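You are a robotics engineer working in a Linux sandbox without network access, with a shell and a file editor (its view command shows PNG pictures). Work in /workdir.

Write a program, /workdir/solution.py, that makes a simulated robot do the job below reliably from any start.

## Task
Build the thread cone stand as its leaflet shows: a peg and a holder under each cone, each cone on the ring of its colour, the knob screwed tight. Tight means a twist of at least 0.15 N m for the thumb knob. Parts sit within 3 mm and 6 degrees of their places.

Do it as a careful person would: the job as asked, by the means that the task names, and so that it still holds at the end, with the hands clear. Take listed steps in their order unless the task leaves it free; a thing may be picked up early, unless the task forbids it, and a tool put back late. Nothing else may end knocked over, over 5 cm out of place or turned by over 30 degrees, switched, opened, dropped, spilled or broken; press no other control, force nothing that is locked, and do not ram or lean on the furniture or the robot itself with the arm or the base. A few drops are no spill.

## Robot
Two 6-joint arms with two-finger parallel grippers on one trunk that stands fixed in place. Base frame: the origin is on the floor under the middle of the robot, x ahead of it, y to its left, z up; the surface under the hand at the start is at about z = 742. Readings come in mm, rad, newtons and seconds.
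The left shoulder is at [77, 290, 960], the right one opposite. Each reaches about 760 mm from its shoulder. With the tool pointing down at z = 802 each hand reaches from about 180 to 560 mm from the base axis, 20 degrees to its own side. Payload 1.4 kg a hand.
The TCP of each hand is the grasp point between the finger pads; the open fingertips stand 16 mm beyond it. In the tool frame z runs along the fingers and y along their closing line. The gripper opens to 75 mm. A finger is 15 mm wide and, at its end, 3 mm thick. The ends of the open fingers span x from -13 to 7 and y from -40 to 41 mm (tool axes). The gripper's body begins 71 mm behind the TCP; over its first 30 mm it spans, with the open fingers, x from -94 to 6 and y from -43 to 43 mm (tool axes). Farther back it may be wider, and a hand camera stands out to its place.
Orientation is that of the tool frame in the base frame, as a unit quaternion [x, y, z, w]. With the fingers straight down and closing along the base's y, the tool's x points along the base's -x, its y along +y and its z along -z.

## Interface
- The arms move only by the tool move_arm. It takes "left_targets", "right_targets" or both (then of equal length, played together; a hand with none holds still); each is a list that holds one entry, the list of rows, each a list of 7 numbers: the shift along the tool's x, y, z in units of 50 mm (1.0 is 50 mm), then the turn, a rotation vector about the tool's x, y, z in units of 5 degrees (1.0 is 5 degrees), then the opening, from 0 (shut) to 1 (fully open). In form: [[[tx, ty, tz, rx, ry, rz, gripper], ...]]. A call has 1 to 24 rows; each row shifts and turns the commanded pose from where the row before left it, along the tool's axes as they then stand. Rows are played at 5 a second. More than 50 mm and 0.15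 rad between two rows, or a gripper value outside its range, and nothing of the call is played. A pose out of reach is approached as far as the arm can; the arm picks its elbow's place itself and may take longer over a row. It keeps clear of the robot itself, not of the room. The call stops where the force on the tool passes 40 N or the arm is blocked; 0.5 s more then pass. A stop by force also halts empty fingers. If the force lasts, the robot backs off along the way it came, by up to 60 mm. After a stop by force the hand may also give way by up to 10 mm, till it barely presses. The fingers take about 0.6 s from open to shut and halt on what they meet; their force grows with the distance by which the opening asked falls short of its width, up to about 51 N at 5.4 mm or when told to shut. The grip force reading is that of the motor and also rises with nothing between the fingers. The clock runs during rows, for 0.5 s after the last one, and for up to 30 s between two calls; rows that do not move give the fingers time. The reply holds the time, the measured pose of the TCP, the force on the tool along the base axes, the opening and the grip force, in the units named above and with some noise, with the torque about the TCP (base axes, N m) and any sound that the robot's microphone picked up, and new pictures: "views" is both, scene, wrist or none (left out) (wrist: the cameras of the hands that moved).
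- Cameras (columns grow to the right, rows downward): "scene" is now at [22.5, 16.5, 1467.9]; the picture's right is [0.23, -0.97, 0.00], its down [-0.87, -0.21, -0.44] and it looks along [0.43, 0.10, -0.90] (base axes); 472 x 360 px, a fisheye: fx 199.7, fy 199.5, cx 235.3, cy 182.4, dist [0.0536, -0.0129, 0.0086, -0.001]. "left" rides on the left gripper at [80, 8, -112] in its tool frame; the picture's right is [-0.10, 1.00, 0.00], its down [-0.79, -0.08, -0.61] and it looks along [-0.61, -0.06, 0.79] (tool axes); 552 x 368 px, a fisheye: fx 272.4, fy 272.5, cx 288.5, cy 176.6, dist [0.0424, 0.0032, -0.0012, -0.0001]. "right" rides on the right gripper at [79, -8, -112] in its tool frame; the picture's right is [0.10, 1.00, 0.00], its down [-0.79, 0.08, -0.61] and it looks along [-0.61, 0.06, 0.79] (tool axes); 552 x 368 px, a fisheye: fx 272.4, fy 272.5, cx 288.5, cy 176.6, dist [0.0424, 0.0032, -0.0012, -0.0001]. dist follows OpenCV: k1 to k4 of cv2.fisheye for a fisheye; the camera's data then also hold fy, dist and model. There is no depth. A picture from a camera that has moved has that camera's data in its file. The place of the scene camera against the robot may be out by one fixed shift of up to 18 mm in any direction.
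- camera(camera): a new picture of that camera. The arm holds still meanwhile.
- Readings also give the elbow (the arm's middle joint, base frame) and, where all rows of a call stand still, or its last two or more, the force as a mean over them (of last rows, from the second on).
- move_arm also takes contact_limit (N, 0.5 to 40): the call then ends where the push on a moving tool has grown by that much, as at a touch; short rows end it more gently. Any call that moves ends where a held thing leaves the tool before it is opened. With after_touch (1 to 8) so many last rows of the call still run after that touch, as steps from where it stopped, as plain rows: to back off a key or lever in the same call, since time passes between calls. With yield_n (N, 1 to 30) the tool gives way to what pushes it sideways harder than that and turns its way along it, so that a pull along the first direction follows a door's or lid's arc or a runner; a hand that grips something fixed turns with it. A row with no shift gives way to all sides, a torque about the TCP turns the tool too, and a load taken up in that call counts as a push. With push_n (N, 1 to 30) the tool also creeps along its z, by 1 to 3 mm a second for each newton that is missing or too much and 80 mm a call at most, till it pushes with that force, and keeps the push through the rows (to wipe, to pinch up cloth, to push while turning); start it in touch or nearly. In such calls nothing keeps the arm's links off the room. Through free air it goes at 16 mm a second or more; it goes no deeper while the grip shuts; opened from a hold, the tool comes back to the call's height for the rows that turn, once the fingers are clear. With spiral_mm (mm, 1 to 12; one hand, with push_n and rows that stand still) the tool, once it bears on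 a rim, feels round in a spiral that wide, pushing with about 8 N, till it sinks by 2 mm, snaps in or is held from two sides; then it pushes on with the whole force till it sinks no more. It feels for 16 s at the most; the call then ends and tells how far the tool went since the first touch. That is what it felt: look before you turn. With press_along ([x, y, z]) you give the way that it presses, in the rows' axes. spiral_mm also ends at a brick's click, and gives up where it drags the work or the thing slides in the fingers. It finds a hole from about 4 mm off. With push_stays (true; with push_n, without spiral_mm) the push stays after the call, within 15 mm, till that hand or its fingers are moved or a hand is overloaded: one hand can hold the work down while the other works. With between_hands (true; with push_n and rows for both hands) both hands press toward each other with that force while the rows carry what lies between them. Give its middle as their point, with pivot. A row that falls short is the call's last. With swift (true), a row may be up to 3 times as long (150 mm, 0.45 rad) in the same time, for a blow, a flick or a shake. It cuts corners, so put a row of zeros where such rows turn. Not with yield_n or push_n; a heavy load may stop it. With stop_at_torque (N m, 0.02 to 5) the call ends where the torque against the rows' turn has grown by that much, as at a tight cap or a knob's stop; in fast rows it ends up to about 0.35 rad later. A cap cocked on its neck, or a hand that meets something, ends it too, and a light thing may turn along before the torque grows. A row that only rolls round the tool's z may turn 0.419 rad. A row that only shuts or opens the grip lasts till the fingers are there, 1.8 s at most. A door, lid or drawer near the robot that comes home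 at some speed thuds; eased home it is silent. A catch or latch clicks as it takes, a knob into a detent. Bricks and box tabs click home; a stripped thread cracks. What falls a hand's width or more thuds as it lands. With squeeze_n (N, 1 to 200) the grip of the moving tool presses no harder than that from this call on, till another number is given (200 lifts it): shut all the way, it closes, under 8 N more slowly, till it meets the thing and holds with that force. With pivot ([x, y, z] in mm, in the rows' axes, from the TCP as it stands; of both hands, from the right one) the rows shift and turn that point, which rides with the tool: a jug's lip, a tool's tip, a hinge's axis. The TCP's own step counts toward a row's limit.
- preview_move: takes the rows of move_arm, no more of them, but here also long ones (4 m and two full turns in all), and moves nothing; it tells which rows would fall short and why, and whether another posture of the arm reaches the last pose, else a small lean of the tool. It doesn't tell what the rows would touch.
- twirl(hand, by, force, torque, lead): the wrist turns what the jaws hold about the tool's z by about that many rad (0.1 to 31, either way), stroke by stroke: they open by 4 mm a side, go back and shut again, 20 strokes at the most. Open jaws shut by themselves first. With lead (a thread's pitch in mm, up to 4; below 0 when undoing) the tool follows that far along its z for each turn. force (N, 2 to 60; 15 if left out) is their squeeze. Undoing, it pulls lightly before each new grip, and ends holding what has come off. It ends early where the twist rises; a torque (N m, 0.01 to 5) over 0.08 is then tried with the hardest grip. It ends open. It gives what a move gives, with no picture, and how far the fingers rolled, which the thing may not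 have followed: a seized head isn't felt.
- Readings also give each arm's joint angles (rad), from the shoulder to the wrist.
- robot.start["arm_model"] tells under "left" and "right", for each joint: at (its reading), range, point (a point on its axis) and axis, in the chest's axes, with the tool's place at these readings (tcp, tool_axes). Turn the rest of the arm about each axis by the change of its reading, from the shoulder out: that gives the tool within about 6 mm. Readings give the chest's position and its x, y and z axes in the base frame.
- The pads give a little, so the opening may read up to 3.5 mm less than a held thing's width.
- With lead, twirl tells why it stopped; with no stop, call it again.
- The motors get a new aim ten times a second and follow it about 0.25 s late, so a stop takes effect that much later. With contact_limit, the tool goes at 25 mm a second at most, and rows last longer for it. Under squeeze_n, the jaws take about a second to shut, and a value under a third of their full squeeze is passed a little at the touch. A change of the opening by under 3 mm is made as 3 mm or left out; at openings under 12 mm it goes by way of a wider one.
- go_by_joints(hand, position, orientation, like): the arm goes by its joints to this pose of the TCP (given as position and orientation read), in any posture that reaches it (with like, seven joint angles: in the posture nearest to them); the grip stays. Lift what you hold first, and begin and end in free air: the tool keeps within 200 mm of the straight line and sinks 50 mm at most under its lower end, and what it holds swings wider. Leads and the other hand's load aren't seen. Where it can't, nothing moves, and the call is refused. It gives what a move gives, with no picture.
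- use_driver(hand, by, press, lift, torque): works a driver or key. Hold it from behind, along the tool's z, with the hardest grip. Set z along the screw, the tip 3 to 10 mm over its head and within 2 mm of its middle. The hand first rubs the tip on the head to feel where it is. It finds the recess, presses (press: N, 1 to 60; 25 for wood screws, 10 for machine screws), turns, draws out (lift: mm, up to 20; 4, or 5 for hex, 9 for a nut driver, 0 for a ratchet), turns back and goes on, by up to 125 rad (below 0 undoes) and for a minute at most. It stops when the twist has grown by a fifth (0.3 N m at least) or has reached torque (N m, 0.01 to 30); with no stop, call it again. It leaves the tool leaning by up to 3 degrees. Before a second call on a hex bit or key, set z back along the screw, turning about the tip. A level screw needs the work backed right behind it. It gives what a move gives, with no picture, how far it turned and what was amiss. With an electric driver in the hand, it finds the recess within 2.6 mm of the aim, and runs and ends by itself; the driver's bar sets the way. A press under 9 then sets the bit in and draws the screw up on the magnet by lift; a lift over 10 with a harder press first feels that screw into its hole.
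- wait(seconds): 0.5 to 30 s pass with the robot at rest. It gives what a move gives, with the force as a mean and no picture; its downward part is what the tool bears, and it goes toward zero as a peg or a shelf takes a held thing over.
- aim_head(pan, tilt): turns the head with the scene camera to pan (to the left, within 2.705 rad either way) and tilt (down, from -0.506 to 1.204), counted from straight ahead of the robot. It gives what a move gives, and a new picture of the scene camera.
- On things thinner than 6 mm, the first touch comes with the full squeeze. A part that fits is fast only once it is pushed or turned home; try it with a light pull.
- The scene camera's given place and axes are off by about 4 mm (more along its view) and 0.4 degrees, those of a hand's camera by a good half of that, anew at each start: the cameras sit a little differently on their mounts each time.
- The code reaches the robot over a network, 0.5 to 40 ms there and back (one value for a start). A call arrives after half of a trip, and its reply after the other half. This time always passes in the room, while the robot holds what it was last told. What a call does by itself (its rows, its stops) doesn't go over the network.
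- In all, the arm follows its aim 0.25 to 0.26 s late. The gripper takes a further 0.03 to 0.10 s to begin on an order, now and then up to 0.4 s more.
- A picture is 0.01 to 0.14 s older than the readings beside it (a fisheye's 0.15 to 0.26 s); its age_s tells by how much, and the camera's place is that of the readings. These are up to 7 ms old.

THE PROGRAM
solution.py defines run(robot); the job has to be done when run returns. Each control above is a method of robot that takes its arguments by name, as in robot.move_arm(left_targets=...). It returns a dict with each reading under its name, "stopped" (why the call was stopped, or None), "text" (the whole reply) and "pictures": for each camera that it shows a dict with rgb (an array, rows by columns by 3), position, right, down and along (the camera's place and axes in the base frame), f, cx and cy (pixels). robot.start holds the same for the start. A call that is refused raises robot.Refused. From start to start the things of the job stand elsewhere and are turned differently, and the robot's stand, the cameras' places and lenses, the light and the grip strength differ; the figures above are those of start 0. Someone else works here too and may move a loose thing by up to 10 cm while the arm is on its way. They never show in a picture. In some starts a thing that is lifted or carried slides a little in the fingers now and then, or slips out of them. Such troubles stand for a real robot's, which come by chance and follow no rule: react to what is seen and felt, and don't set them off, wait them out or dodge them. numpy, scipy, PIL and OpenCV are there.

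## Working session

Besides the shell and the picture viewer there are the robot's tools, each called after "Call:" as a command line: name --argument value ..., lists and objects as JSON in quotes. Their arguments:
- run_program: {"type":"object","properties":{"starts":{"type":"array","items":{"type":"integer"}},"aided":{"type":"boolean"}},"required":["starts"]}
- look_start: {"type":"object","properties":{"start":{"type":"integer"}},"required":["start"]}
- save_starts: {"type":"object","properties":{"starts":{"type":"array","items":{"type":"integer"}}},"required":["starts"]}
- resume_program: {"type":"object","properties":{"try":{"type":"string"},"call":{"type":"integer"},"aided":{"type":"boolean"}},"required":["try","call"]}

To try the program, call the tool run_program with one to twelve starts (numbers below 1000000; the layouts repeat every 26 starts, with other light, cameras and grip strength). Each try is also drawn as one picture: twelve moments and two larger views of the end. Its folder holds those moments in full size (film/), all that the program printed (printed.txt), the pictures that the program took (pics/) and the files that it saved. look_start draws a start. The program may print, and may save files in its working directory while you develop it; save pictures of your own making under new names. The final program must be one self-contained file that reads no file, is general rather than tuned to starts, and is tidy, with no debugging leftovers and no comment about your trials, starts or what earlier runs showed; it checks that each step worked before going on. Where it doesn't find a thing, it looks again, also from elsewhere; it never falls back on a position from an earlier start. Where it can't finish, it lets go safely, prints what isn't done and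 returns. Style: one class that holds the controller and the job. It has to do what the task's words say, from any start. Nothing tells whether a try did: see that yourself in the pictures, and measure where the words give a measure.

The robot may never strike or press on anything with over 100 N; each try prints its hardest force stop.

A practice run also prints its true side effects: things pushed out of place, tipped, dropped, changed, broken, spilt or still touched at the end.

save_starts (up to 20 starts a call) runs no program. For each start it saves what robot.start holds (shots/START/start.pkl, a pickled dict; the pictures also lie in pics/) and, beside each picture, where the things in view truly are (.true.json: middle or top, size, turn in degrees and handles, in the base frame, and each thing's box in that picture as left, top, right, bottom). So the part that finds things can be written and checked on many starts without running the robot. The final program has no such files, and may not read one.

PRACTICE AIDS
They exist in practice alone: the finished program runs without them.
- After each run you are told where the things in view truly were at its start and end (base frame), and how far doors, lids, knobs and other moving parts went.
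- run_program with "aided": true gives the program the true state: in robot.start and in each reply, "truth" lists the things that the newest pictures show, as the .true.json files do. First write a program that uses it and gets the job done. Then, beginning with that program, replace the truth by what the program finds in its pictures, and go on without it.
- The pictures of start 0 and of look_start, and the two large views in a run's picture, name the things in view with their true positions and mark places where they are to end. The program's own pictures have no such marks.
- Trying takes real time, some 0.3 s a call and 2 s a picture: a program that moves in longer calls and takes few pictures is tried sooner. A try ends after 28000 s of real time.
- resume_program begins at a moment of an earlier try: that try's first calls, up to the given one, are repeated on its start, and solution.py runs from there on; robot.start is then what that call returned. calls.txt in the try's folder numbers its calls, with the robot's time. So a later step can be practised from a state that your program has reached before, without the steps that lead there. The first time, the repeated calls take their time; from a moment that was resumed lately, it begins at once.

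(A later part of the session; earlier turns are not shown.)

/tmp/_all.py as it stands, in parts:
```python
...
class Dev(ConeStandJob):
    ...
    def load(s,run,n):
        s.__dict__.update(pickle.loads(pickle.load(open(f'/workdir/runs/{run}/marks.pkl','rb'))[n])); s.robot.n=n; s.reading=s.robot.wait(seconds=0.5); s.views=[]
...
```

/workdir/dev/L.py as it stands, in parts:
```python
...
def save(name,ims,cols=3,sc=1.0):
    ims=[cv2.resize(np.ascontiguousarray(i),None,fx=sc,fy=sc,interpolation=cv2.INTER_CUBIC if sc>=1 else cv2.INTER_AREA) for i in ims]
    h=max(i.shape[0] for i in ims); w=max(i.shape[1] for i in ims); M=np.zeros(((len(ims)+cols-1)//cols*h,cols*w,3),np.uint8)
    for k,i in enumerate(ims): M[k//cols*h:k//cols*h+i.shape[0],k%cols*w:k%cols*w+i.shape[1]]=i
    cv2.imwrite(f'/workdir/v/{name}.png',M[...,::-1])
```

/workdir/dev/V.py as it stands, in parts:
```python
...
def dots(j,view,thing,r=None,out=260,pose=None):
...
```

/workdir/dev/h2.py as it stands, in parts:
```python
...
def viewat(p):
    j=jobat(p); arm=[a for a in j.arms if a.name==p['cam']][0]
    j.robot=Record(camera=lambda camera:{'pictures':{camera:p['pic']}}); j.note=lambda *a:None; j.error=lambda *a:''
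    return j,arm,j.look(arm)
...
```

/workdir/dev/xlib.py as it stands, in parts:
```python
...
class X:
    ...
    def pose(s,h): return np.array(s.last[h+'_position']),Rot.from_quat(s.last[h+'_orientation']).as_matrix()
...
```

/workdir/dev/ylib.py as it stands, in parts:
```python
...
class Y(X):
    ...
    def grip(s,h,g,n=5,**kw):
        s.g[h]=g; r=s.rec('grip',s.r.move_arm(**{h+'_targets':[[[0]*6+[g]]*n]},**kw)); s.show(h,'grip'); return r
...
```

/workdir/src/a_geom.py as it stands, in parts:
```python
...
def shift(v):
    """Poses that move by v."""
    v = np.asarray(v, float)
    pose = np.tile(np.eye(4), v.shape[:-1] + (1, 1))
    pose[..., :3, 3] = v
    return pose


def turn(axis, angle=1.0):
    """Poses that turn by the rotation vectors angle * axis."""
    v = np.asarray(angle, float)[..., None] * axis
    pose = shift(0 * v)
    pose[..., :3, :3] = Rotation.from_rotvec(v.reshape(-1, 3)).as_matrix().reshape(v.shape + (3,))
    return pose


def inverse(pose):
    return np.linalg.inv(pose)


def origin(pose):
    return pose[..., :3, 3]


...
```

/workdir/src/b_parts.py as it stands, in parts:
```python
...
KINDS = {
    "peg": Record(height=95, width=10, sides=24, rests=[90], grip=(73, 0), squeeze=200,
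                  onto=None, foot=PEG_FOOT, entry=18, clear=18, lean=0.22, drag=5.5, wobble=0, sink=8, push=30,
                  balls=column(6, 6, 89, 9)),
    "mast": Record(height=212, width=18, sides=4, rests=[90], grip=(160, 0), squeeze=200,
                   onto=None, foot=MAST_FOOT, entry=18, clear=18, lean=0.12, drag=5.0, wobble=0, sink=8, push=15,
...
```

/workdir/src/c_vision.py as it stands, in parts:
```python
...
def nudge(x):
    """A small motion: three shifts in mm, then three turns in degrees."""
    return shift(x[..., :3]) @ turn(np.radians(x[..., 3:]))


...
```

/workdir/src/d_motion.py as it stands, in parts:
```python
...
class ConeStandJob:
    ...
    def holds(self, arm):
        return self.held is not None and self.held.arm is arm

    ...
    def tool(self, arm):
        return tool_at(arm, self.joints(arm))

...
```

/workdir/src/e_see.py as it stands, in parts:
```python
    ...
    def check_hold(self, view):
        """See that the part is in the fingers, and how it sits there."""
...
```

```bash
cd /workdir; cat src/f_job.py
```

```text
    # ------------------------------------------------------------------------------------------------ handling

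    def hover_over(self, arm, part, grip):
        self.travel(arm, joints_for(arm, shift(hover_height(part.kind) * Z) @ part.pose @ grip), open_gap(part.kind))

    def take_hold(self, arm, part, grip, squeeze):
        """Come down on a part till the tool has the pose grip in the part's frame, and shut the fingers."""
        self.line(arm, shift(8 * Z) @ part.pose @ grip)
        self.line(arm, part.pose @ grip, speed=0.2)
        self.settle(arm, part.pose @ grip)
        self.move(arm, gap=0, hold=3, squeeze_n=squeeze)
        off = origin(inverse(self.tool(arm)) @ part.pose @ grip)
        self.held = Record(arm=arm, part=part, pose=shift(off * [1, 0, 1]) @ inverse(grip))
        self.note('gripped', off, self.gap(arm), self.reading[arm.name + '_grip_force'])  #dbg
        if not self.grips():
            raise RuntimeError(f"the fingers missed the {name(part)}")

    def pick(self, arm, part, grip):
        """Take a part and lift it clear."""
        self.hover_over(arm, part, grip)
        self.inspect(arm, part)
        self.take_hold(arm, part, grip, KINDS[part.kind].squeeze)
        self.line(arm, shift(35 * Z) @ self.tool(arm), speed=0.3)
        self.check_hold(self.look(arm))

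    def open_fingers(self, arm, gap):
        """Take the load off the arm, so that it doesn't spring, and open its fingers."""
        self.move(arm, [self.joints(arm)], hold=0)
        self.move(arm, [self.joints(arm)], gap, hold=3)
        arm.lag = np.zeros(6)

    def let_go(self):
        """Leave the held part where it is and rise clear of it. Returns views of it from below and from above."""
        arm, part = self.held.arm, self.held.part
        part.pose, self.held = self.held_pose(), None
        self.open_fingers(arm, open_gap(part.kind))
        close = self.look(arm)
        self.line(arm, shift(hover_height(part.kind) * Z) @ self.tool(arm))
        return [close, self.look(arm)]

    def aim_at(self, seat):
        """Look from above a seat: where the held part has to go, by the base and by what stands there already."""
        kind, view = self.held.part.kind, self.look(self.held.arm)
        mouth = origin(seat) + KINDS[kind].entry * Z
        self.find_base_again(view, mouth)
        self.check_hold(view)
        goal, mouth = self.base.pose @ seat, carry(self.base.pose, mouth)
        for thing in self.things:
            if thing.kind == KINDS[kind].onto and thing.seat is not None and np.allclose(origin(thing.seat - seat)[:2], 0):
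                foot = self.base.pose @ shift(origin(seat) * [1, 1, 0] + MAST_FOOT * Z)
                found = locate([view], thing, self.known(thing), foot, [0.3, 0.3, 0.5, 1, 1, 1])
                off = carry(found.pose @ inverse(thing.pose), mouth) - mouth
                self.note('onto', off, found.score, found.shown, 'err', self.error(thing, thing.pose, 1), '->', self.error(thing, found.pose, 1))  #dbg
                if found.score > GONE:
                    goal = shift(off * [1, 1, 0]) @ goal
        return goal

    def bring(self, seat):
        """Carry the held part to just above its seat. Returns the seat as it is turned to suit, and the way to lean."""
        arm, part = self.held.arm, self.held.part
        spec = KINDS[part.kind]
        seats = seat @ turn(Z, np.arange(spec.sides) * 2 * np.pi / spec.sides)
        score, ways = self.rate_fits(arm, part, self.base.pose @ seat, inverse(seat) @ seats @ inverse(self.held.pose))
        best = stroke(score > 0)[0] if part.kind == "knob" and score.max() > 0 else score.argmax()
        self.note('bring', name(part), score[best], ways[best])  #dbg
        if np.isinf(score[best]):
            raise RuntimeError(f"the {name(part)} can't be fitted as it is held")
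        self.travel(arm, joints_for(arm, shift((spec.clear + 22) * Z) @ self.base.pose @ seats[best] @ inverse(self.held.pose)))
        return seats[best], ways[best]

    def height_over(self, goal):
        return origin(self.held_pose() - goal)[2]

    def hook_in(self, goal, way):
        """Lean the part so that its rim catches in the opening, draw it to the middle and stand it up.

        Returns the goal, with its height set by the touch; None if the part was held up on its way down.
        """
        spec, arm, across = KINDS[self.held.part.kind], self.held.arm, np.cross(Z, way)
        mouth, draw = shift(spec.entry * Z) @ goal, np.sign(spec.drag) * way

        def at(height, along, lean):
            return shift(height * Z + along * draw) @ about(origin(mouth), turn(across, lean * spec.lean)) @ mouth

        back, tool = -abs(spec.drag), inverse(self.held.pose)
        self.line(arm, at(spec.clear - spec.entry + 12, back, 1) @ tool, speed=0.4)
        self.settle(arm, at(spec.clear - spec.entry + 12, back, 1) @ tool, 2.5)
        for height in sorted({spec.clear - spec.entry + 5, 5}, reverse=True):
            self.line(arm, at(height, back, 1) @ tool, speed=0.2)
            if self.height_over(mouth) > 8.5 > height and spec.clear > spec.entry:
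                return None
            self.settle(arm, at(height, back, 1) @ tool, 1.2)
            self.trace('hover', mouth, draw)  #dbg
        self.bear([(at(z, back, 1), -push * Z) for z, push in ((3, 0), (1, 0), (0, 0.8), (0, 1.6), (0, 2.5))])
        self.trace('touch', mouth, draw)  #dbg
        touch = np.clip(self.height_over(mouth), -3, 8)
        mouth, along = shift(touch * Z) @ mouth, back / 3
        for force in DRAGS[:5 + spec.wobble // 2]:
            off = origin(self.held_pose() - mouth)
            if off[2] < -min(spec.sink + 1, 3) or off @ draw > 8 + spec.wobble:
                break
            aside = -np.clip(off @ across / 4, -0.5, 0.5)
            self.bear([(at(-1, along, 1), force * draw + (aside + side) * across - 2 * Z) for side in (0, 0.7, -0.7, 0)])
            self.trace(f'drag {force}', mouth, draw)  #dbg
            along = np.clip(origin(self.held_pose() - mouth) @ draw, 0, spec.wobble)
        self.bear([(at(-1 - min(spec.sink + 1, 3) * share, max(along, 0), 1 - share), (1 - share) * draw - 3 * Z)
                   for share in np.arange(1, 7) / 6])
        self.trace('upright', mouth, draw)  #dbg
        return shift(touch * Z) @ goal

    def press(self, goal, push):
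        """Press the part down with a force, rocking it a little so that it can't jam."""
        here = shift(max(self.height_over(goal), -5) * Z) @ goal
        rocks = turn(Z, np.arange(7) * 1.2)[:, :3, 0] * np.array([0.5, 1, 1, 1, 1, 0.5, 0])[:, None]
        stopped = self.bear([(here, force * (0.1 * rock - Z)) for rock, force in zip(rocks, np.linspace(push - 3, push, 7))])
        self.trace(f'push {push:.0f}', goal, X)  #dbg
        return stopped

    def is_started(self, goal):
        """Whether the part has gone in: it sinks well under a light push, or else it withstands a light pull."""
        spec = KINDS[self.held.part.kind]
        for push in (6, 9) if spec.push > 9 else (4,):
            if self.height_over(goal) > spec.entry - 8:
                self.press(goal, push)
        height = self.height_over(goal)
        if spec.entry - spec.sink < height < spec.entry - 1.5 and spec.push > 10:
            self.bear([(shift(height * Z) @ goal, pull * Z) for pull in (-6, -3, 0, 1.5, 2.5)])
            self.trace('pull', goal, X)  #dbg
            return self.height_over(goal) < height + 2
        return height <= spec.entry - spec.sink

    def push_home(self, goal):
        """Press the part into its place with a force that grows till it is there. Returns whether it got there."""
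        most = KINDS[self.held.part.kind].push if self.held.pose[2, 2] < -np.cos(STEEP) else 10
        for push in range(10, most + 1, 5):
            before = self.height_over(goal)
            if self.press(goal, push) or before < 3 or before - 2 < self.height_over(goal) < 6:
                break
        here = shift(origin(self.held_pose() - goal)) @ goal
        self.bear([(here, -force * Z) for force in np.linspace(push, 1, push // 4 + 1)[1:]])
        self.trace('eased', goal, X)  #dbg
        return before < 3 or before - 2 < origin(here - goal)[2] < 6

    def slide_down(self, goal):
        """Lower the part along its peg."""
        start = origin(self.held_pose() - goal)
        self.bear([(shift([*start[:2], z]) @ goal, -Z) for z in np.linspace(start[2], 2, int(abs(start[2]) / 8) + 2)[1:]])
        self.trace('slid', goal, X)  #dbg

    def engage(self, seat, way):
        """Get the held part started in or on what takes it. Returns its goal."""
        arm, part = self.held.arm, self.held.part
        spec = KINDS[part.kind]
        for along, aside in NEAR_MISSES:
            goal = self.aim_at(seat)
            tried = shift(along * (np.sign(spec.drag) or 0.5) * way + aside * np.cross(Z, way)) @ goal
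            if spec.lean:
                felt = self.hook_in(tried, way)
            else:
                self.settle(arm, shift((spec.clear + 22) * Z) @ tried @ inverse(self.held.pose))
                self.line(arm, shift(10 * Z) @ tried @ inverse(self.held.pose))
                felt = tried
            if felt is not None and self.is_started(shift(origin(felt - tried)) @ goal):
                return shift(origin(felt - tried)) @ goal
            self.note('MISSED')  #dbg
            arm.lag = np.zeros(6)
            self.line(arm, shift((spec.clear + 22) * Z) @ goal @ inverse(self.held.pose))
        raise RuntimeError(f"the {name(part)} did not go in")

    def leave(self, goal, felt_home):
        """Let go of a part at its seat. It is home if it looks so, and felt so unless it slides home by itself."""
        part = self.held.part
        part.proud = 0.0 if felt_home else max(self.height_over(goal), 0)
        part.home = self.see_seated(self.let_go(), part) and (felt_home or KINDS[part.kind].push == 10) and part.proud < 4

    def fit(self, seat):
        """Start the held part in its seat on the base, and send it home if this grip allows."""
        part = self.held.part
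        seat, way = self.bring(seat)
        goal = self.engage(seat, way)
        part.seat, part.proud = seat, self.height_over(goal)
        if part.kind == "knob":
            self.turn_down(goal, 0, self.stroke_end(goal))
        elif KINDS[part.kind].entry > 20:
            self.slide_down(goal)
        self.leave(goal, part.kind != "knob" and self.push_home(goal))

    def finish(self, part):
        """Take a better grip on a part that is started, and push or screw it home."""
        options = []
        for arm in self.arms:
            for tilt, grips in zip(TILTS, grip_poses(part.kind, TILTS)):
                scores = self.rate_fits(arm, part, self.base.pose @ part.seat, grips, leaning=False)[0]
                first, count = stroke(scores > 0) if part.kind == "knob" else (scores.argmax(), 0)
                options.append((scores[first] + 5 * count - 10 * abs(tilt - 0.2) - 30 * (tilt > STEEP), arm, grips[first]))
        score, arm, grip = max(options, key=lambda option: option[0])
        self.note('===== FINISH', name(part), arm.name, np.degrees(np.arctan2(-grip[2, 0], -grip[2, 2])), score)  #dbg
        if np.isinf(score):
            raise RuntimeError(f"the {name(part)} is out of reach at its seat")
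        self.hover_over(arm, part, grip)
        if not self.see_seated([self.look(arm)], part):
            part.pose = part.seat = None
            raise RuntimeError(f"the {name(part)} is not at its seat")
        goal = self.base.pose @ part.seat
        part.pose = shift(carry(part.pose, origin(grip)) - carry(goal, origin(grip))) @ goal
        if part.kind == "knob":
            goal = shift(origin(part.pose - goal) * [1, 1, 0]) @ goal
            self.take_hold(arm, part, grip, LIGHT_GRIP)
            self.leave(goal, self.screw(goal, grip))
        else:
            self.take_hold(arm, part, grip, KINDS[part.kind].squeeze)
            self.leave(goal, self.push_home(goal))

    def twist(self):
        return self.reading[self.held.arm.name + "_torque"][2]

    def stroke_end(self, goal):
        """How far the hand can turn the knob clockwise from its goal."""
        angles = np.arange(0, -5, -0.13)
        scores = self.rate_fits(self.held.arm, self.held.part, goal, turn(Z, angles) @ inverse(self.held.pose))[0]
        return angles[np.argmin(np.r_[scores[1:] > 0, False])]

    def turn_down(self, goal, start, end):
        here = shift(self.height_over(goal) * Z) @ goal
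        self.bear([(here @ turn(Z, angle), -3 * Z) for angle in np.linspace(start, end, int((start - end) / 0.13) + 2)[1:]])
        self.trace('turned', goal @ turn(Z, end), X)  #dbg

    def screw(self, goal, grip):
        """Turn the knob down stroke by stroke with a light grip, then tighten it with a hard one, if it can be."""
        arm, end, stiff = self.held.arm, self.stroke_end(goal), False
        for _ in range(int(50 / max(-end, 0.8)) + 4):
            angle = 0.0
            while angle > end and not (stiff and self.twist() >= TIGHT):
                step = end if not stiff else -0.035 if self.twist() > STIFF else -0.1
                self.turn_down(goal, angle, angle + step)
                angle += step
            if stiff and self.twist() >= TIGHT:
                return True
            stiff = self.twist() > STIFF
            self.open_fingers(arm, 46)
            self.follow(arm, joints_for(arm, shift(3 * Z) @ goal @ turn(Z, np.linspace(end, 0, 12)[1:]) @ grip))
            self.settle(arm, shift(3 * Z) @ goal @ grip, 1)
            self.knob_truth(arm)  #dbg
            self.move(arm, gap=0, hold=3, squeeze_n=KINDS["knob"].squeeze if stiff else LIGHT_GRIP)
            if not self.grips():
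                break
        return False

    def set_down(self, spot):
        """Stand the held part on the table."""
        arm, tool = self.held.arm, inverse(self.held.pose)
        self.travel(arm, joints_for(arm, shift(40 * Z) @ spot @ tool))
        self.line(arm, shift(6 * Z) @ spot @ tool)
        self.bear([(shift(z * Z) @ spot, -push * Z) for z, push in ((3, 0), (0, 0), (0, 1.5), (0, 3))])
        self.let_go()

    def relay(self, part):
        """Pick a part that can't be fitted from where it is, for a free spot from which it can; if there is one."""
        goals = [self.base.pose @ seat for colour, seat in self.open_seats(part.kind).items() if part.colour in (None, colour)]
        spots = grid(np.arange(250, 600, 35), np.arange(-420, 421, 35), [self.table])
        room = room_at(spots + 12 * Z, self.known(part)) - max(np.hypot(x, y) + r for x, y, _, r in KINDS[part.kind].balls)
        detour = (np.linalg.norm(spots - origin(part.pose), axis=1) + np.linalg.norm(spots - origin(goals[0]), axis=1)
                  + np.abs(spots[:, 0] - 380) - 3 * np.minimum(room, 90))
        picks = [self.rate_picks(arm, part, part.pose) for arm in self.arms]
        self.foreseen = self.still_to_come(part.kind)
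        fits = [np.max([self.rate_fits(arm, part, goal, grip_poses(part.kind, TILTS))[0].max(1) for goal in goals], 0)
                for arm in self.arms]
        best = None
        for count, index in enumerate(index for index in np.argsort(detour) if room[index] > 25):
            spot = shift(spots[index]) @ turn(Z, self.random.uniform(0, 2 * np.pi))
            there = [self.rate_picks(arm, part, spot) for arm in self.arms]
            onward = max(np.minimum(scores.max(1), fit).max() for (scores, _), fit in zip(there, fits))
            for arm, (pick_scores, pick_tools), (set_scores, set_tools) in zip(self.arms, picks, there):
                scores = np.minimum(pick_scores.max(1), set_scores.max(1)) - np.abs(TILTS - 0.2) + onward
                k = scores.argmax()
                if np.isfinite(scores[k]) and onward > 0 and (best is None or scores[k] > best[0]):
                    grip = inverse(part.pose) @ pick_tools[k, pick_scores[k].argmax()]
                    best = scores[k], arm, grip, set_tools[k, set_scores[k].argmax()] @ inverse(grip)
            if best and count >= 15:
                break
        self.foreseen = []
        if best is None:
            return False
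        _, arm, grip, spot = best
        self.note('RELAY', name(part), arm.name, origin(part.pose), origin(spot), best[0])  #dbg
        self.errand = lambda: self.set_down(spot)
        self.pick(arm, part, grip)
        return True

    # ------------------------------------------------------------------------------------------------ the steps

    def open_seats(self, kind):
        """The seats of a kind of part that are still empty, by the colour of their ring."""
        places = RINGS if kind in ("peg", "holder", "cone") else {None: (0, 0)}
        seats = {colour: shift([*at, KINDS[kind].foot]) for colour, at in places.items()}
        taken = [thing.seat for thing in self.things if thing.kind == kind and thing.seat is not None]
        return {colour: seat for colour, seat in seats.items() if not any(np.allclose(origin(seat - other), 0) for other in taken)}

    def still_to_come(self, kind):
        """The parts that will stand on the base by the time that this kind has its turn."""
        return [new_thing(earlier, self.base.pose @ seat) for earlier in list(KINDS)[:list(KINDS).index(kind)]
                for seat in self.open_seats(earlier).values()]

    def hemmed_in(self, kind):
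        """Loose parts for later steps that can be reached now, but no more once the stand has grown."""
        for part in self.loose():
            if part.kind not in ("peg", "mast", kind) and part.pose is not None and np.linalg.norm(origin(part.pose - self.base.pose)) < 250:
                self.foreseen = self.still_to_come(part.kind)
                then = max(self.rate_picks(arm, part, part.pose)[0].max() for arm in self.arms)
                self.foreseen = []
                if then < 0 <= max(self.rate_picks(arm, part, part.pose)[0].max() for arm in self.arms):
                    yield part

    def fetch(self, kind):
        """Pick one more part of a kind: of those that suit each other, the pair whose seat is farthest away."""
        seats = self.open_seats(kind)
        parts = [thing for thing in self.loose() if thing.kind == kind and thing.pose is not None]
        if not parts:
            raise RuntimeError(f"no {kind} is to be seen")
        goals = [self.base.pose @ seat for seat in seats.values()]
        plans = self.plan(parts, goals)
        scores = np.array([[-1000 if part.colour not in (None, colour) else plans[i, j].score if (i, j) in plans else -100
                            for j, colour in enumerate(seats)] for i, part in enumerate(parts)])
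        i, j = max(zip(*linear_sum_assignment(-scores)), key=lambda pair: min(scores[pair], 25) + 0.05 * goals[pair[1]][0, 3])
        if scores[i, j] < 0 and self.relay(parts[i]):
            return
        if (i, j) not in plans:
            raise RuntimeError(f"the {name(parts[i])} can't be brought to its place")
        plan = plans[i, j]
        self.note('=====', name(plan.part), plan.arm.name, np.degrees(plan.tilt), plan.score, origin(plan.part.pose), list(seats)[j])  #dbg
        self.errand = lambda: self.fit(list(seats.values())[j])
        self.pick(plan.arm, plan.part, plan.grip)

    def undone(self):
        """The parts that are not yet home, in the leaflet's order."""
        return [thing for kind in KINDS for thing in self.things if thing.kind == kind and not thing.home]

    def next_step(self):
        started = [part for part in self.undone() if part.seat is not None]
        if self.held:
            self.errand()
        elif started and started[0].tries < 3:
            started[0].tries += 1
            self.finish(started[0])
        elif started:
            print(f"The {name(started[0])} goes no farther, and may not be home.")
            started[0].home = True
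        elif not any(self.relay(part) for part in self.hemmed_in(self.undone()[0].kind)):
            self.fetch(self.undone()[0].kind)

    def free_hand(self):
        """Open a hand that has lost its part, or whose part is started at its seat."""
        if self.held and self.held.part.seat is not None:
            self.let_go()
        elif self.held and not self.grips():
            self.open_fingers(self.held.arm, open_gap(self.held.part.kind))
            self.held.part.pose = self.held = None

    def build(self):
        """Go through the steps. After a mishap, see anew where everything is and go on from there."""
        self.get_bearings()
        for _ in range(MOST_MISHAPS):
            try:
                self.free_hand()
                self.survey()
                self.report()  #dbg
                while self.undone():
                    self.next_step()
                return
            except (RuntimeError, self.robot.Refused) as trouble:
                self.note('TROUBLE', trouble)  #dbg
                print(f"Looking again, because {trouble}.")

    def run(self):
        for stage in (self.build, self.free_hand, self.park):
            try:
                stage()
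            except (RuntimeError, self.robot.Refused) as trouble:
                print(f"Stopped, because {trouble}.")
        print("Not in place: " + ", ".join(map(name, self.undone())) if self.undone() else "The stand is built.")
```

```bash
cd /workdir; cat dev/b.sh dev/aided.py dev/m0.py dev/m7.py dev/s.sh dev/c.sh dev/n.sh dev/ed.py; ls dev; cat dev/plan.py; nproc; free -g
```

```text
cd /workdir; cat src/[a-f]_*.py dev/aided.py $1 > solution.py; python dev/chk.py solution.py

import pickle,time,traceback
np.set_printoptions(precision=1,suppress=True,linewidth=220)
KN={'cone stand base':'base','spool peg':'peg','cone holder':'holder','square mast':'mast','thread guide cross':'cross','thumb knob':'knob','peg holder':'rack','cone stand leaflet':'leaflet'}
def tkind(t): return KN.get(t['name'],'cone' if 'thread cone' in t['name'] else None)
def tpose(t):
    k=tkind(t); H=KINDS[k].height if k in KINDS else t['foot_top_z'][1]-t['foot_top_z'][0]
    return shift([*t['centre'][:2],(t['centre'][2]-H/2+t['foot_top_z'][0])/2])@turn(Z,np.radians(t['yaw']))
class Spy:
    def __init__(s,r): s.r=r; s.start=r.start; s.Refused=r.Refused; s.n=0; s.truth=r.start.get('truth',[]); s.pics=[]; s.job=None; s.last=r.start
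    def __getattr__(s,k):
        f=getattr(s.r,k)
        def g(**kw):
            out=f(**kw); s.n+=1
            if 'clock' in out: s.last=out
            if out.get('pictures'):
                s.truth=out.get('truth',[]); j=s.job
                for c,p in out['pictures'].items():
                    s.pics.append(dict(n=s.n,cam=c,pic=p,truth=s.truth,state=j.state(),reading={a:b for a,b in s.last.items() if a not in('pictures','truth')}))
            if k=='move_arm' or k=='twirl':
                t=[l for l in out['text'].split('\n') if not l.startswith(('left_','right_','chest','head','clock','left j','right j','stops so far'))]
                if t: s.job.note('   TEXT',t)
            return out
        return g
class Dev(ConeStandJob):
    def __init__(s,robot):
        s.f=open('notes.txt','w'); s.robot=Spy(robot); s.robot.job=s; s.marks={}
        if robot.start.get('clock',1)==0: ConeStandJob.__init__(s,s.robot)
    def state(s): return pickle.dumps({k:v for k,v in s.__dict__.items() if k not in('robot','f','reading','views','marks','errand','fetch','finish')})
    def note(s,*a): print(f"{s.robot.n:4d} {s.robot.last['clock']:6.1f}",*[f'{v:.2f}' if isinstance(v,float) else v for v in a],file=s.f,flush=True)
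    def mark(s): s.marks[s.robot.n]=s.state()
    def trace(s,tag,goal,way):
        d=origin(s.held_pose()-goal); h=s.held.arm.name; s.mark()
        s.note('  ',tag,np.array([d@way,d@np.cross(Z,way),d[2]]),'rot',np.degrees(rotation_vector(s.held_pose()@inverse(goal))),'F',s.reading[h+'_ft_force'],'T',s.reading[h+'_torque'])
    def next_step(s):
        if not s.held: s.mark(); s.note('MARK')
        if s.robot.last['clock']>s.LIMIT: raise SystemExit
        return ConeStandJob.next_step(s)
    LIMIT=1800
    def dump(s):
        for k in range(0,len(s.robot.pics),50): pickle.dump(s.robot.pics[k:k+50],open(f'pics{k//50}.pkl','wb'))
        pickle.dump(s.marks,open('marks.pkl','wb'))
    def load(s,run,n):
        s.__dict__.update(pickle.loads(pickle.load(open(f'/workdir/runs/{run}/marks.pkl','rb'))[n])); s.robot.n=n; s.reading=s.robot.wait(seconds=0.5); s.views=[]
class Aided(Dev):
    def near(s,part,pose=None):
        P=origin(part.pose if pose is None else pose)-origin(getattr(s,'drift',np.eye(4))@s.base.pose-s.base.pose)
        c=[t for t in s.robot.truth if tkind(t)==part.kind and (part.colour is None or part.colour in t['name'])]
        return min(c,key=lambda t:np.linalg.norm(origin(tpose(t))-P)) if c else None
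    def trace(s,tag,goal,way):
        Dev.trace(s,tag,goal,way)
        if s.SEE:
            s.move(s.held.arm,hold=1); v=s.look(s.held.arm); part=s.held.part; t=s.near(part); b=s.near(s.base)
            if t and b and part.kind!='knob':
                d=carry(s.drift0,t['centre'])-carry(goal,KINDS[part.kind].height/2*Z)
                s.note('        true mid',np.array([d@way,d@np.cross(Z,way),d[2]]),'tilt',t['tilt'],'base',b['centre'],b['yaw'])
            c=[u for u in s.robot.truth if tkind(u)=='cross']
            if t and c and part.kind=='knob':
                d=np.subtract(t['centre'],c[0]['centre'])-9*Z-9.5*s.held_pose()[:3,2]; s.note('  R',np.array([d@way,d@np.cross(Z,way),d[2]]).round())
    SEE=False
    def aim_at(s,seat):
        g=Dev.aim_at(s,seat); s.drift0=getattr(s,'drift',None); return g
    def true(s,t):
        b=[u for u in s.robot.truth if tkind(u)=='base']
        if b: s.drift=s.base.pose@inverse(tpose(b[0]))
        return carry(s.drift,t['centre'])
    def error(s,part,pose,top=0):
        t=s.near(part,pose)
        if not t: return '?'
        return f"{carry(pose,KINDS[part.kind].height/2*Z)-s.true(t)} tilt {np.degrees(np.arccos(pose[2,2].clip(-1,1))):.1f}/{t['tilt']}"
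    def true_seat(s,part,seat):
        t=s.near(part); b=s.near(s.base)
        return t and b and f"{carry(inverse(tpose(b)),t['centre'])-KINDS[part.kind].height/2*Z-origin(seat)} tilt {t['tilt']} base {b['centre']} {b['yaw']}"
    def knob_truth(s,arm):
        if not s.robot.truth: return
        s.look(arm); T={tkind(t):t for t in s.robot.truth}
        if 'knob' in T and 'cross' in T: s.note('   KNOB',np.subtract(T['knob']['centre'],T['cross']['centre'])-18.5*Z,T['knob']['yaw'],T['knob']['tilt'],T['cross']['yaw'])
    QUIET=False
    def verdict(s):
        T=s.robot.truth; b=[t for t in T if tkind(t)=='base']
        if b: s.note('END',*[f"{tkind(t)[:4]}{carry(inverse(tpose(b[0])),t['centre']).round().astype(int).tolist()}t{t['tilt']}".replace(' ','') for t in T if tkind(t) in KINDS and np.abs(carry(inverse(tpose(b[0])),t['centre'])[:2]).max()<100])
    def report(s):
        T={}
        for p in s.robot.pics[-8:]: T.update({(t['name'],tuple(np.round(t['centre']))):t for t in p['truth']})
        s.robot.truth=list(T.values()); o=[]
        for t in s.loose():
            u=t.pose is not None and s.near(t)
            o.append(name(t)+':MISSING' if t.pose is None else f"{t.kind[:2]}{np.linalg.norm(middle(t)-s.true(u)):.0f}" if u else '?')
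        s.note('REPORT',*o)
def run(robot):
    job=Aided(robot)
    try: main(job)
    except (Exception,SystemExit): job.note(traceback.format_exc()[-900:])
    finally:
        job.robot.aim_head(pan=0,tilt=1.0); job.verdict(); job.dump()
        if job.QUIET: robot.aim_head(pan=2.7,tilt=-0.5)
def main(job): job.run()
def main(job):
    job.SEE=False; job.LIMIT=700
    for t in job.things:
        if t.kind in ('peg','holder','cone'): t.home=True
    f=job.fetch
    def fetch(kind):
        job.SEE=kind=='knob'; f(kind)
    job.fetch=fetch
    g=job.finish
    def finish(p):
        job.SEE=False; g(p)
    job.finish=finish
    job.run()
# usage: s.sh run : outline of a run
sed 's/\[ */[/g; s/  */ /g; s/ \]/]/g; s/\.0\b//g; s/,//g' /workdir/runs/$1/notes.txt | grep -E '=====|MISSED|VERIFY|TROUBLE|SLID|RELAY|LOST|TEXT|Error' | sed 's/ base \[.*//' | awk '/=====|RELAY/{printf "\n%s",$1} {$1="";$2=""; printf "%s;",substr($0,2,90)}' | sed 's/=====//; s/VERIFY [a-z]*\( cone\)\?/V/g; s/  */ /g' | cut -c1-${2:-260}; echo
# usage: c.sh run from to [width] [keep rot?] (compact trace)
R='s/ rot \[[^]]*\]//'; [ -n "$5" ] && R='s/zzz//'
sed 's/\[ */[/g; s/  */ /g; s/ \]/]/g' /workdir/runs/$1/notes.txt | grep -v 'SEARCH\|MARK' | awk -v a=$2 -v b=$3 '$1>=a && $1<=b {if($3=="base"||$3=="====="||$3=="NO")printf "\n%s",$1; $1="";$2=""; print}' | sed 's/ T \[[^]]*\]$//; s/,//g; s/\.0\b//g; s/\. / /g; s/\.\]/]/g' | sed "$R" | sed '/drag\|hover\|upright/s/ F \[.*//' | cut -c1-${4:-130} | awk 'NF==0{printf "\n";next}{printf "%s;",$0}' | sed 's/  */ /g'; echo
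# usage: n.sh run [grep pattern]
sed 's/\[ */[/g; s/  */ /g; s/ T \[[^]]*\]$//' /workdir/runs/$1/notes.txt | grep -E "${2:-.}" | cut -c1-${3:-200}
def sub(f,a,b):
    f='/workdir/'+f; s=open(f).read(); assert s.count(a)==1,(f,a,s.count(a)); open(f,'w').write(s.replace(a,b,1))
def between(f,a,b,new):
    f='/workdir/'+f; s=open(f).read(); i=s.index(a); j=s.index(b,i+1) if b else len(s); open(f,'w').write(s[:i]+new+s[j:])
L.py
V.py
acc.py
aided.py
b.sh
c.sh
cal.pkl
calfit.py
calib_53.pkl
calib_60.pkl
chk.py
crops.py
data_27.pkl
data_29.pkl
data_33.pkl
data_35.pkl
data_38.pkl
data_40.pkl
data_48.pkl
dry.py
ed.py
fake.py
h1.py
h2.py
h3.py
h4.py
h5.py
h6.py
h7.py
k1.py
k10.py
k2.py
k3.py
k4.py
k5.py
k6.py
k7.py
k8.py
k9.py
kin.py
lay.py
m0.py
m1.py
m2.py
m3.py
m4.py
m5.py
m6.py
m7.py
m8.py
mk.sh
mkdata.py
mont.py
mv.py
n.sh
plan.py
plan_test.py
s.sh
sag.py
shape.py
src_026
st.py
t.py
t2.py
tags.py
tilts.py
vis.py
x1.py
x10.py
x11.py
x2.py
x3.py
x4.py
x5.py
x6.py
x7.py
x8.py
x9.py
xlib.py
ylib.py
exec(open('/workdir/dev/V.py').read())
if len(sys.argv)>2: exec(sys.argv[2])
class P(ConeStandJob):
    def note(s,*a):
        if a[0]=='=====': s.o.append(f"{a[1].split()[-1][:2]}{a[2][0].upper()}{a[3]:.0f}")
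        if a[0]=='===== FINISH': s.o.append(f'F{a[2][0].upper()}{a[3]:.0f}/{a[4]:.0f}')
        if a[0]=='RELAY': s.o.append(f"RELAY-{a[1][:3]}")
    def pick(s,arm,part,grip):
        lifts = shift(np.outer(np.linspace(0, hover_height(part.kind), 4), Z))
        r=s.clearance(arm,joints_for(arm,lifts@part.pose@grip),open_gap(part.kind),ignore=[part]).min()
        if r<15: s.o[-1]+=f"({r:.0f})"
        s.held=Record(arm=arm,part=part,pose=inverse(grip))
    def fit(s,seat):
        s.held.part.seat=seat; s.held.part.home=not(s.held.part.kind=='knob' or s.held.part.kind=='peg' and s.held.pose[2,2]>-.8); s.set_base(s.base.pose); s.held=None
    def hover_over(s,arm,part,grip): part.home=True; raise KeyError
    def finish(s,part):
        try: ConeStandJob.finish(s,part)
        except KeyError: pass
    def set_down(s,spot): s.held.part.pose=spot; s.held=None
def mk(n,cls=P):
    st=pickle.load(open(f'/workdir/shots/{n}/start.pkl','rb')); j=cls(Record(start=st)); j.o=[]
    T=tthings(laythings(n)); j.base=[t for t in T if t.kind=='base'][0]; j.table=j.base.pose[2,3]
    if not any(t.kind=='rack' for t in T): T.append(new_thing('rack',[t for t in T if t.kind=='mast'][0].pose@shift([-100,0,-6])))
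    j.rack=[t for t in T if t.kind=='rack'][0]
    j.things=[j.trunk]+T; return j
if 'plan' in sys.argv[0]:
 for n in eval(sys.argv[1]):
    j=mk(n)
    try:
        k=0
        while j.undone() and k<50: j.next_step(); k+=1
    except RuntimeError as e: j.o.append(str(e))
    print(n,*j.o,flush=True)
2
               total        used        free      shared  buff/cache   available
Mem:               3           0           3           0           0           3
Swap:              0           0           0
```

```bash
cd /workdir; cat dev/L.py dev/V.py dev/h2.py dev/k1.py; ls runs; du -sh runs; ls /tmp/*.pkl
```

```text
import sys,os,time,pickle,glob
os.environ.setdefault('OMP_NUM_THREADS','1')
_src=''.join(open(f).read() for f in sorted(glob.glob('/workdir/src/[a-f]_*.py')))+open('/workdir/dev/aided.py').read()
open('/tmp/_all.py','w').write(_src); exec(compile(_src,'/tmp/_all.py','exec'))
def pics(run): return [p for f in sorted(glob.glob(f'/workdir/runs/{run}/pics*.pkl')) for p in pickle.load(open(f,'rb'))]
def jobat(p):
    j=ConeStandJob.__new__(ConeStandJob); j.__dict__.update(pickle.loads(p['state'])); j.reading=p['reading']; j.note=lambda *a:print(*a)
    for a in j.arms: a.drift=getattr(a,'drift',np.zeros(3))
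    for t in j.things: t.pieces=SHAPES[t.kind]
    return j
def save(name,ims,cols=3,sc=1.0):
    ims=[cv2.resize(np.ascontiguousarray(i),None,fx=sc,fy=sc,interpolation=cv2.INTER_CUBIC if sc>=1 else cv2.INTER_AREA) for i in ims]
    h=max(i.shape[0] for i in ims); w=max(i.shape[1] for i in ims); M=np.zeros(((len(ims)+cols-1)//cols*h,cols*w,3),np.uint8)
    for k,i in enumerate(ims): M[k//cols*h:k//cols*h+i.shape[0],k%cols*w:k%cols*w+i.shape[1]]=i
    cv2.imwrite(f'/workdir/v/{name}.png',M[...,::-1])
import sys; sys.path.insert(0,'/workdir/dev')
exec(open('/workdir/dev/L.py').read())
import json
from lay import things as laythings
def tthings(T):
    out=[]
    for t in T:
        k=tkind(t)
        if k is None: continue
        P=tpose(t)
        if k=='leaflet': P=P@turn(Z,np.pi/2)
        th=new_thing(k,P,t['name'].split()[0] if k=='cone' else None); th.t=t; out.append(th)
    return out
def wire(view,things,sc=1,img=None,col=(255,0,255),gamma=1):
    if img is None: img=cv2.resize((255*(view.rgb/255.)**gamma).astype(np.uint8),None,fx=sc,fy=sc,interpolation=cv2.INTER_CUBIC)
    for th in things:
        for pc in getattr(th,'pieces',None) or SHAPES[th.kind]:
            F=th.pose; eye=np.r_[carry(inverse(F),origin(view.pose)),1]
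            fr=(pc.sides@eye)>0
            for e in pc.ends[fr[:,0]!=fr[:,1]]:
                n=max(1,int(np.linalg.norm(e[0]-e[1])/6))
                u=project(view,carry(F,np.linspace(e[0],e[1],n+1)))
                if np.abs(u).max()<900: cv2.polylines(img,[np.round(((u+.5)*sc-.5)*16).astype(np.int32)],False,col,1,cv2.LINE_8,4)
    return img
def crop(img,c,r):
    return cv2.getRectSubPix(img,(2*r,2*r),(float(c[0]),float(c[1])))
STARTS=(27,29,33,35,38,40,48)
def data(s): return pickle.load(open(f'/workdir/dev/data_{s}.pkl','rb'))
def target(d):
    T=tthings(d['truth']); return min([t for t in T if t.kind in KINDS],key=lambda t:np.linalg.norm(origin(t.pose-d['tool'])[:2]))
def tone_ref(D,cam):
    out=[]
    for d in [d for d in D if d['cam']==cam][8:12] or [D[0]]:
        v=new_view(d['pic'],d['pose']); hit=origin(v.pose)+v.cells*((740-v.pose[2,3])/np.minimum(v.cells[...,2:],-1e-3))
        m=(hit[...,0]>200)&(hit[...,0]<650)&(np.abs(hit[...,1])<450)
        if cam!='scene': m[70:]=False
        out.append(v.tone[::2,::2][m])
    return np.median(np.vstack(out),0)
def setup(d,ref):
    v=new_view(d['pic'],d['pose'],ref); T=tthings(d['truth'])
    if not any(t.kind=='rack' for t in T):
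        m=[t for t in T if t.kind=='mast']
        if m: T.append(new_thing('rack',m[0].pose@shift([-97.5,0,-6])))
    T.append(new_thing('trunk',np.eye(4)))
    if d['tool'] is not None: T.append(Record(kind='hand',pose=d['tool'],pieces=hand_pieces(d['gap'])))
    for t in T: t.depths=depths(origin(v.pose),v.cells,[t])
    return v,T
def dots(j,view,thing,r=None,out=260,pose=None):
    pose=thing.pose if pose is None else pose
    line=outline(view,thing,pose[None]); others=depth_map(view,j.known(thing)); wide=1.5*line.pixel
    inner=project(view,line.points-np.minimum(wide,line.depth)[:,None]*line.outward); outer=project(view,line.points+wide[:,None]*line.outward)
    shown=in_picture(view,outer)&(np.minimum(at_cells(others,inner),at_cells(others,outer))>line.away-4-2*wide)
    a,b=sample(view.tone,inner),sample(view.tone,outer); lk=likeness(a,line.tints); ct=np.minimum((((a-b)/[0.13,0.13,0.35])**2).sum(1),1)
    u=project(view,line.points); c=(u.min(0)+u.max(0))/2; r=r or np.ptp(u,axis=0).max()/2+10; sc=out/2/r
    img=cv2.warpAffine((255*(view.rgb/255.)**.7).astype(np.uint8),np.array([[sc,0,out/2-sc*c[0]],[0,sc,out/2-sc*c[1]]]),(out,out),flags=cv2.INTER_CUBIC)
    for p,s,l,k in zip(u,shown,lk,ct):
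        cv2.circle(img,tuple(np.round(((p-c)*sc+out/2)*16).astype(int).tolist()),20,(128,128,128) if not s else (255,0,255) if l<.5 else (0,255,255) if k<.5 else (255,255,255),-1,cv2.LINE_AA,4)
    return img
exec(open('/workdir/dev/V.py').read())
def viewat(p):
    j=jobat(p); arm=[a for a in j.arms if a.name==p['cam']][0]
    j.robot=Record(camera=lambda camera:{'pictures':{camera:p['pic']}}); j.note=lambda *a:None; j.error=lambda *a:''
    return j,arm,j.look(arm)
if __name__=='__main__' and 'h2' in sys.argv[0]:
  ims=[]
  for c in pickle.load(open('/tmp/cases.pkl','rb'))[::2]:
    j,arm,v=viewat(c['aim']); ims.append(wire(v,[j.held.part],2,gamma=.7)[:600,330:830])
  save('a',ims,4,0.8)
exec(open('/workdir/dev/h2.py').read())
import re
C=[]
for run in sorted(glob.glob('/workdir/runs/02[67]_*')):
    run=os.path.basename(run); P={p['n']:p for p in pics(run)}
    L=open(f'/workdir/runs/{run}/notes.txt').read().split('\n'); k=0
    for l in L:
        if ' gripped ' in l: k=0
        if ' hold ' in l:
            p=P[int(l.split()[0])]; j=jobat(p); m=re.search(r'err (\[.*?\]) tilt (\S+)/(\S+)',l)
            if m: C.append(dict(run=run,k=k,p=p,kind=j.held.part.kind,tilt=np.degrees(np.arctan2(-inverse(j.held.pose)[2,0],-j.held.pose[2,2])),err=np.fromstring(m[1][1:-1],sep=' '),t0=float(m[2]),t1=float(m[3]))); k+=1
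pickle.dump(C,open('/tmp/holds.pkl','wb'))
print(len(C))
for c in C:
    if abs(c['t0']-c['t1'])>2 or (c['k']>0 and np.abs(c['err']).max()>2.5): print(c['run'],c['p']['n'],c['k'],c['kind'],round(c['tilt']),c['err'],c['t0'],c['t1'])
002_start1
004_start1
005_start1
006_start11
006_start13
007_start11
008_start11
009_start11
010_start11
011_start11
012_start11
013_start11
014_start11
015_start11
016_start0
016_start11
016_start3
017_start11
018_start11
019_start11
020_start11
021_start11
022_start11
023_start27
023_start29
023_start33
023_start35
023_start38
023_start40
023_start48
024_start11
024_start30
024_start31
025_start30
025_start31
026_start11
026_start30
026_start31
026_start32
026_start34
026_start36
027_start53
027_start54
027_start57
027_start59
027_start60
027_start61
027_start64
027_start67
028_start53
028_start54
028_start55
028_start56
028_start57
028_start60
028_start64
028_start67
029_start54
029_start60
030_start54
030_start60
4.4G	runs
/tmp/aims.pkl
/tmp/cases.pkl
/tmp/fixed.pkl
/tmp/fixed27.pkl
/tmp/holds.pkl
/tmp/log.pkl
/tmp/sights.pkl
/tmp/tones.pkl
```

```bash
cd /workdir; (time python dev/plan.py "range(0,13)" > /tmp/p1.txt 2>&1) 2>&1 | grep real & (python dev/plan.py "range(13,26)" > /tmp/p2.txt 2>&1); wait; cat /tmp/p1.txt /tmp/p2.txt
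```

```text
real	1m1.947s
0 peL10 peL10 peL0 peL-10 maL10 hoL-20 hoR35 hoL35 hoR45 coL45 coR60 coR-20 coR35 crL35 knL10 FL20/83
1 peL35 peL50(10) FR20/31 peL35 peL20 maR45 hoR45 hoR45 hoL35 hoL50(7) coR20 coR35 coR10 RELAY-gre coL60 crR20 knL45 FR30/67
2 peL30 peL60 FR30/29 peL30 peL10 maL45 hoR45 hoL45 hoR45 hoL45 coR60 coR35 coR35 RELAY-red coL60 crR30 knL35 FR30/43
3 peR30 peR35 peR30 peR0 maR20 hoR-20 hoR20(11) hoL45 hoR40 coR20 coR10 coR0 coR0 crR10 knR45(10) FR30/81
4 peL30 peL-10 peL20 peL10 maL30 hoR20(11) hoL45 hoR45 hoL40 coR-10 coR35 coR35 RELAY-blu coL60 crR20 knL30 FR30/71
5 RELAY-hol(8) peL35 peL50(9) FR10/33 peL35 peL30 maL45 hoR20 hoR45 hoL40 hoL45 coR20 coR10 coR35 coR35 crR10 knR20 FR20/78
6 peL30 peL50(9) FR10/33 peL10 peL20 maL30 hoL-20 hoR45 hoL35 hoL45 coR20 coR10 coR10 coR35 crR20 knL30 FR30/76
7 RELAY-kno(13) peL20 peL0 peL10 peL50 FL10/33 maL20 hoR40 hoL40 hoL-20(14) hoL45 coR10 coR20 coR35 coR0 crR20 knR20 FR20/74
8 peL35 peL30 peL20 peL60 FR10/33 maL30 hoR20 hoR0(11) hoR40 hoL40 coR10 coR10 coR35 RELAY-blu coR10 crR10 knL30 FR20/83
9 peL35(12) peL50 FR10/33 peL35 peL60 FR10/33 maR45 hoR45 hoL50(7) hoL45 hoR40 coR10 coR10 coR35 coR35 crR10 knR20 FR20/75
10 peL20 peL35 peL20 peL50 FR10/33 maL35 hoL45 hoR-10 hoR45 hoL45 coR-20 coL60 coR30 coR35 crR30 knL30 FR30/57
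11 RELAY-hol(12) peL0 peL50 FR10/33 peL0 peL10 maL20 hoL45 hoR45 hoL45 hoR40 coR20 coR10 coR10 coR35 crR-20 knL20 FL30/76
12 peL30 peL20 peL50 FL10/32 peL10 maL30 hoL45 hoR45 hoL45 hoR45 coL50 coR35 coR60 coR60 crL30 knL30 FL30/67
13 peL20 peL0 peL0 peL10 maL20 hoL20 hoL45 hoR45 hoL45 coR50 coL35 coR35 coR60 crR20 knL20 FL30/76
14 peL30 peL50(9) FR10/33 peL20 peL20 maR30 hoL45 hoR-20 hoL35 hoR45 coR10 coR0 coR-10 coR35 crR0 knR30 FR0/107
15 peL30 peL-10(7) peL10 peL10 maL30 hoL-20 hoR40 hoL40 coR60 coL-20 coR35 coL35 crL35 knL30 FL30/58
16 peL20 peL10 peL10 peL-10 maL20 hoR45(15) hoL45 hoR45 hoL45 coR60 coL50 coL10 coR45 crR35 knL20 FL20/62
17 peL35(14) peL30(15) peL0 peL30 maL30 hoL-20 hoR40(12) hoL40 hoR45 coL60 coR-20 coL35 coR35 crL30 knL20 FL30/67
18 peL10 peL50 FR20/31 peL10 peL10 maL30 hoR-20 hoL45 hoR45 hoL45 coR50 coL45 coR45 RELAY-gre coL60 crR30 knL20 FL30/57
19 peL30 peL60 FR10/33 peL10 peL20 maL40 hoL45 hoR20 hoL45 hoL45 coL60 coR20 coR20 coR35 crR30 knL35 FR30/67
20 peL20 peL50(10) FR10/33 peL10 peL10 maL30 hoL45 hoR45 hoL45 hoR45 coR45 coL60 coR35 RELAY-blu coL60 crL20 knR30 FL30/71
21 peL20 peL30 peL0 peL20 maL30 hoL40 hoR20 hoL40 hoR40 coR60 coR10 coR35 RELAY-blu coL60 crL30 knL30 FR30/67
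22 peL10 peL10 peL0 peL-10 maL10 hoR30(11) hoL45 hoL45 hoL40 coL20 coL50 coL10 coR-20 crR30 knL-10(13) FL20/78
23 peL50(12) FR10/33 peL60 FR10/32 peR60 FR10/33 peL40 FR10/33 maL50 hoR-20 hoR45 hoL45 hoR45 coR10 coR0 coR0 RELAY-yel coR10 crR10 knL45 FR30/81
24 peL10 peL50 FR10/33 peL20 peL10 maL30 hoL45 hoL45 hoL20 hoR50(7) coR20 coR0 coR0 coR30 crR-20 knR35 FR20/78
25 peL20 peL0 peL10 peL-10 maL20 hoL-10 hoL45 hoR45 hoL40 coL20 coL45 coR40 coR60 crR45 knL20 FL30/76
```

```bash
cd /workdir; cat > dev/k11.py <<'EOF'
exec(open('/workdir/dev/h2.py').read())
if len(sys.argv)>3: exec(open(sys.argv[3]).read())
C=pickle.load(open('/tmp/holds.pkl','rb')); rng=np.random.default_rng(1)
for kind in sys.argv[1].split(','):
    cs=[c for c in C if c['kind']==kind and c['k']==1 and abs(c['t0']-c['t1'])<2 and np.abs(c['err']).max()<2.5][::int(sys.argv[2])]
    rows=[]; t0=time.time()
    for c in cs:
        j,arm,v=viewat(c['p']); part=j.held.part; tool=j.tool(arm); P00=part.pose.copy()
        j.check_hold(v); P0=part.pose.copy(); r=[np.linalg.norm(origin(P0-P00)[:2])]
        pads=tool@shift(KINDS[kind].grip[1]*Z)@turn(Y,np.arctan2(j.held.pose[0,2],j.held.pose[2,2]))
        for x in ([0,0,-3,0,0,0],[0,0,-8,0,0,0],[3,0,0,0,0,0],[0,0,0,0,4,0],[0,0,0,0,-4,0],[0,0,-4,0,10,0],[0,0,-4,0,-10,0],[2,0,2,0,20,0],[2,0,2,0,-20,0]):
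            part.pose=pads@inverse(nudge(np.array(x,float)))@inverse(pads)@P0; j.held.pose=inverse(tool)@part.pose
            j.check_hold(v); d=origin(part.pose-P0); r.append(np.hypot(np.hypot(*d[:2]),d[2]/2))
        rows.append(r)
    rows=np.array(rows); print(kind,len(rows),f'{(time.time()-t0)/rows.size:.2f}s','\n med',np.median(rows,0),'\n p85',np.percentile(rows,85,0),'\n max',rows.max(0))
EOF
python dev/k11.py peg,mast,cross 3 > /tmp/o1 2>&1 & python dev/k11.py holder,cone,knob 3 > /tmp/o2 2>&1; wait; cat /tmp/o1 /tmp/o2
```

```text
peg 15 0.09s 
 med [ 0.5  1.7  3.9  0.9  4.7  5.2 11.5 11.6 23.  26.1] 
 p85 [ 1.   2.1  4.3  1.8  5.2  5.8 12.1 12.3 23.7 27.6] 
 max [ 2.5  2.2  8.   3.6  6.2  6.1 13.2 12.4 26.2 28.5]
mast 2 0.10s 
 med [ 0.2  1.5  2.4  2.6 10.5 10.6 26.5 26.8 27.   6.1] 
 p85 [ 0.2  1.5  3.5  2.7 10.6 10.6 26.5 26.9 44.9  7.6] 
 max [ 0.2  1.5  3.9  2.8 10.6 10.6 26.6 26.9 52.6  8.3]
cross 2 0.29s 
 med [0.1 0.2 0.  0.1 1.1 0.7 0.  0.  5.8 0. ] 
 p85 [0.1 0.2 0.1 0.2 1.1 0.7 0.  0.  6.9 0. ] 
 max [0.1 0.2 0.1 0.2 1.2 0.7 0.  0.  7.3 0. ]
holder 9 0.09s 
 med [0.2 1.5 0.4 1.5 1.2 1.4 0.7 0.5 1.  0.8] 
 p85 [0.4 1.6 3.2 1.8 1.4 1.5 2.6 2.7 5.3 7.2] 
 max [0.4 1.8 3.9 1.8 1.6 1.7 2.7 3.2 5.9 7.9]
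cone 3 0.13s 
 med [ 1.   1.2  1.   0.7  5.8  4.4  0.9  0.8  7.3 29.5] 
 p85 [ 2.3  1.4  3.9  0.8  6.2  5.4 10.1  0.9  9.  30.8] 
 max [ 2.9  1.4  5.1  0.8  6.4  5.8 14.1  0.9  9.8 31.4]
knob 1 0.09s 
 med [1.3 2.4 1.7 1.4 0.7 1.1 0.2 3.5 3.4 3.2] 
 p85 [1.3 2.4 1.7 1.4 0.7 1.1 0.2 3.5 3.4 3.2] 
 max [1.3 2.4 1.7 1.4 0.7 1.1 0.2 3.5 3.4 3.2]
```

```bash
cd /workdir; rm -f v/a.png; cat > dev/k12.py <<'EOF'
exec(open('/workdir/dev/h2.py').read())
C=pickle.load(open('/tmp/holds.pkl','rb')); ims=[]
cs=[c for c in C if c['kind']=='peg' and c['k']==1][::4][:10]+[c for c in C if c['kind']=='mast' and c['k']==1][:5]
for c in cs:
    j,arm,v=viewat(c['p']); j.check_hold(v); im=dots(j,v,j.held.part,out=360)[:,70:290].copy(); cv2.putText(im,f"{c['run'][-2:]} {c['tilt']:.0f}",(3,14),0,.5,(255,255,0)); ims.append(im)
save('a',ims,5)
EOF
python dev/k12.py
```

```text
(no output)
```

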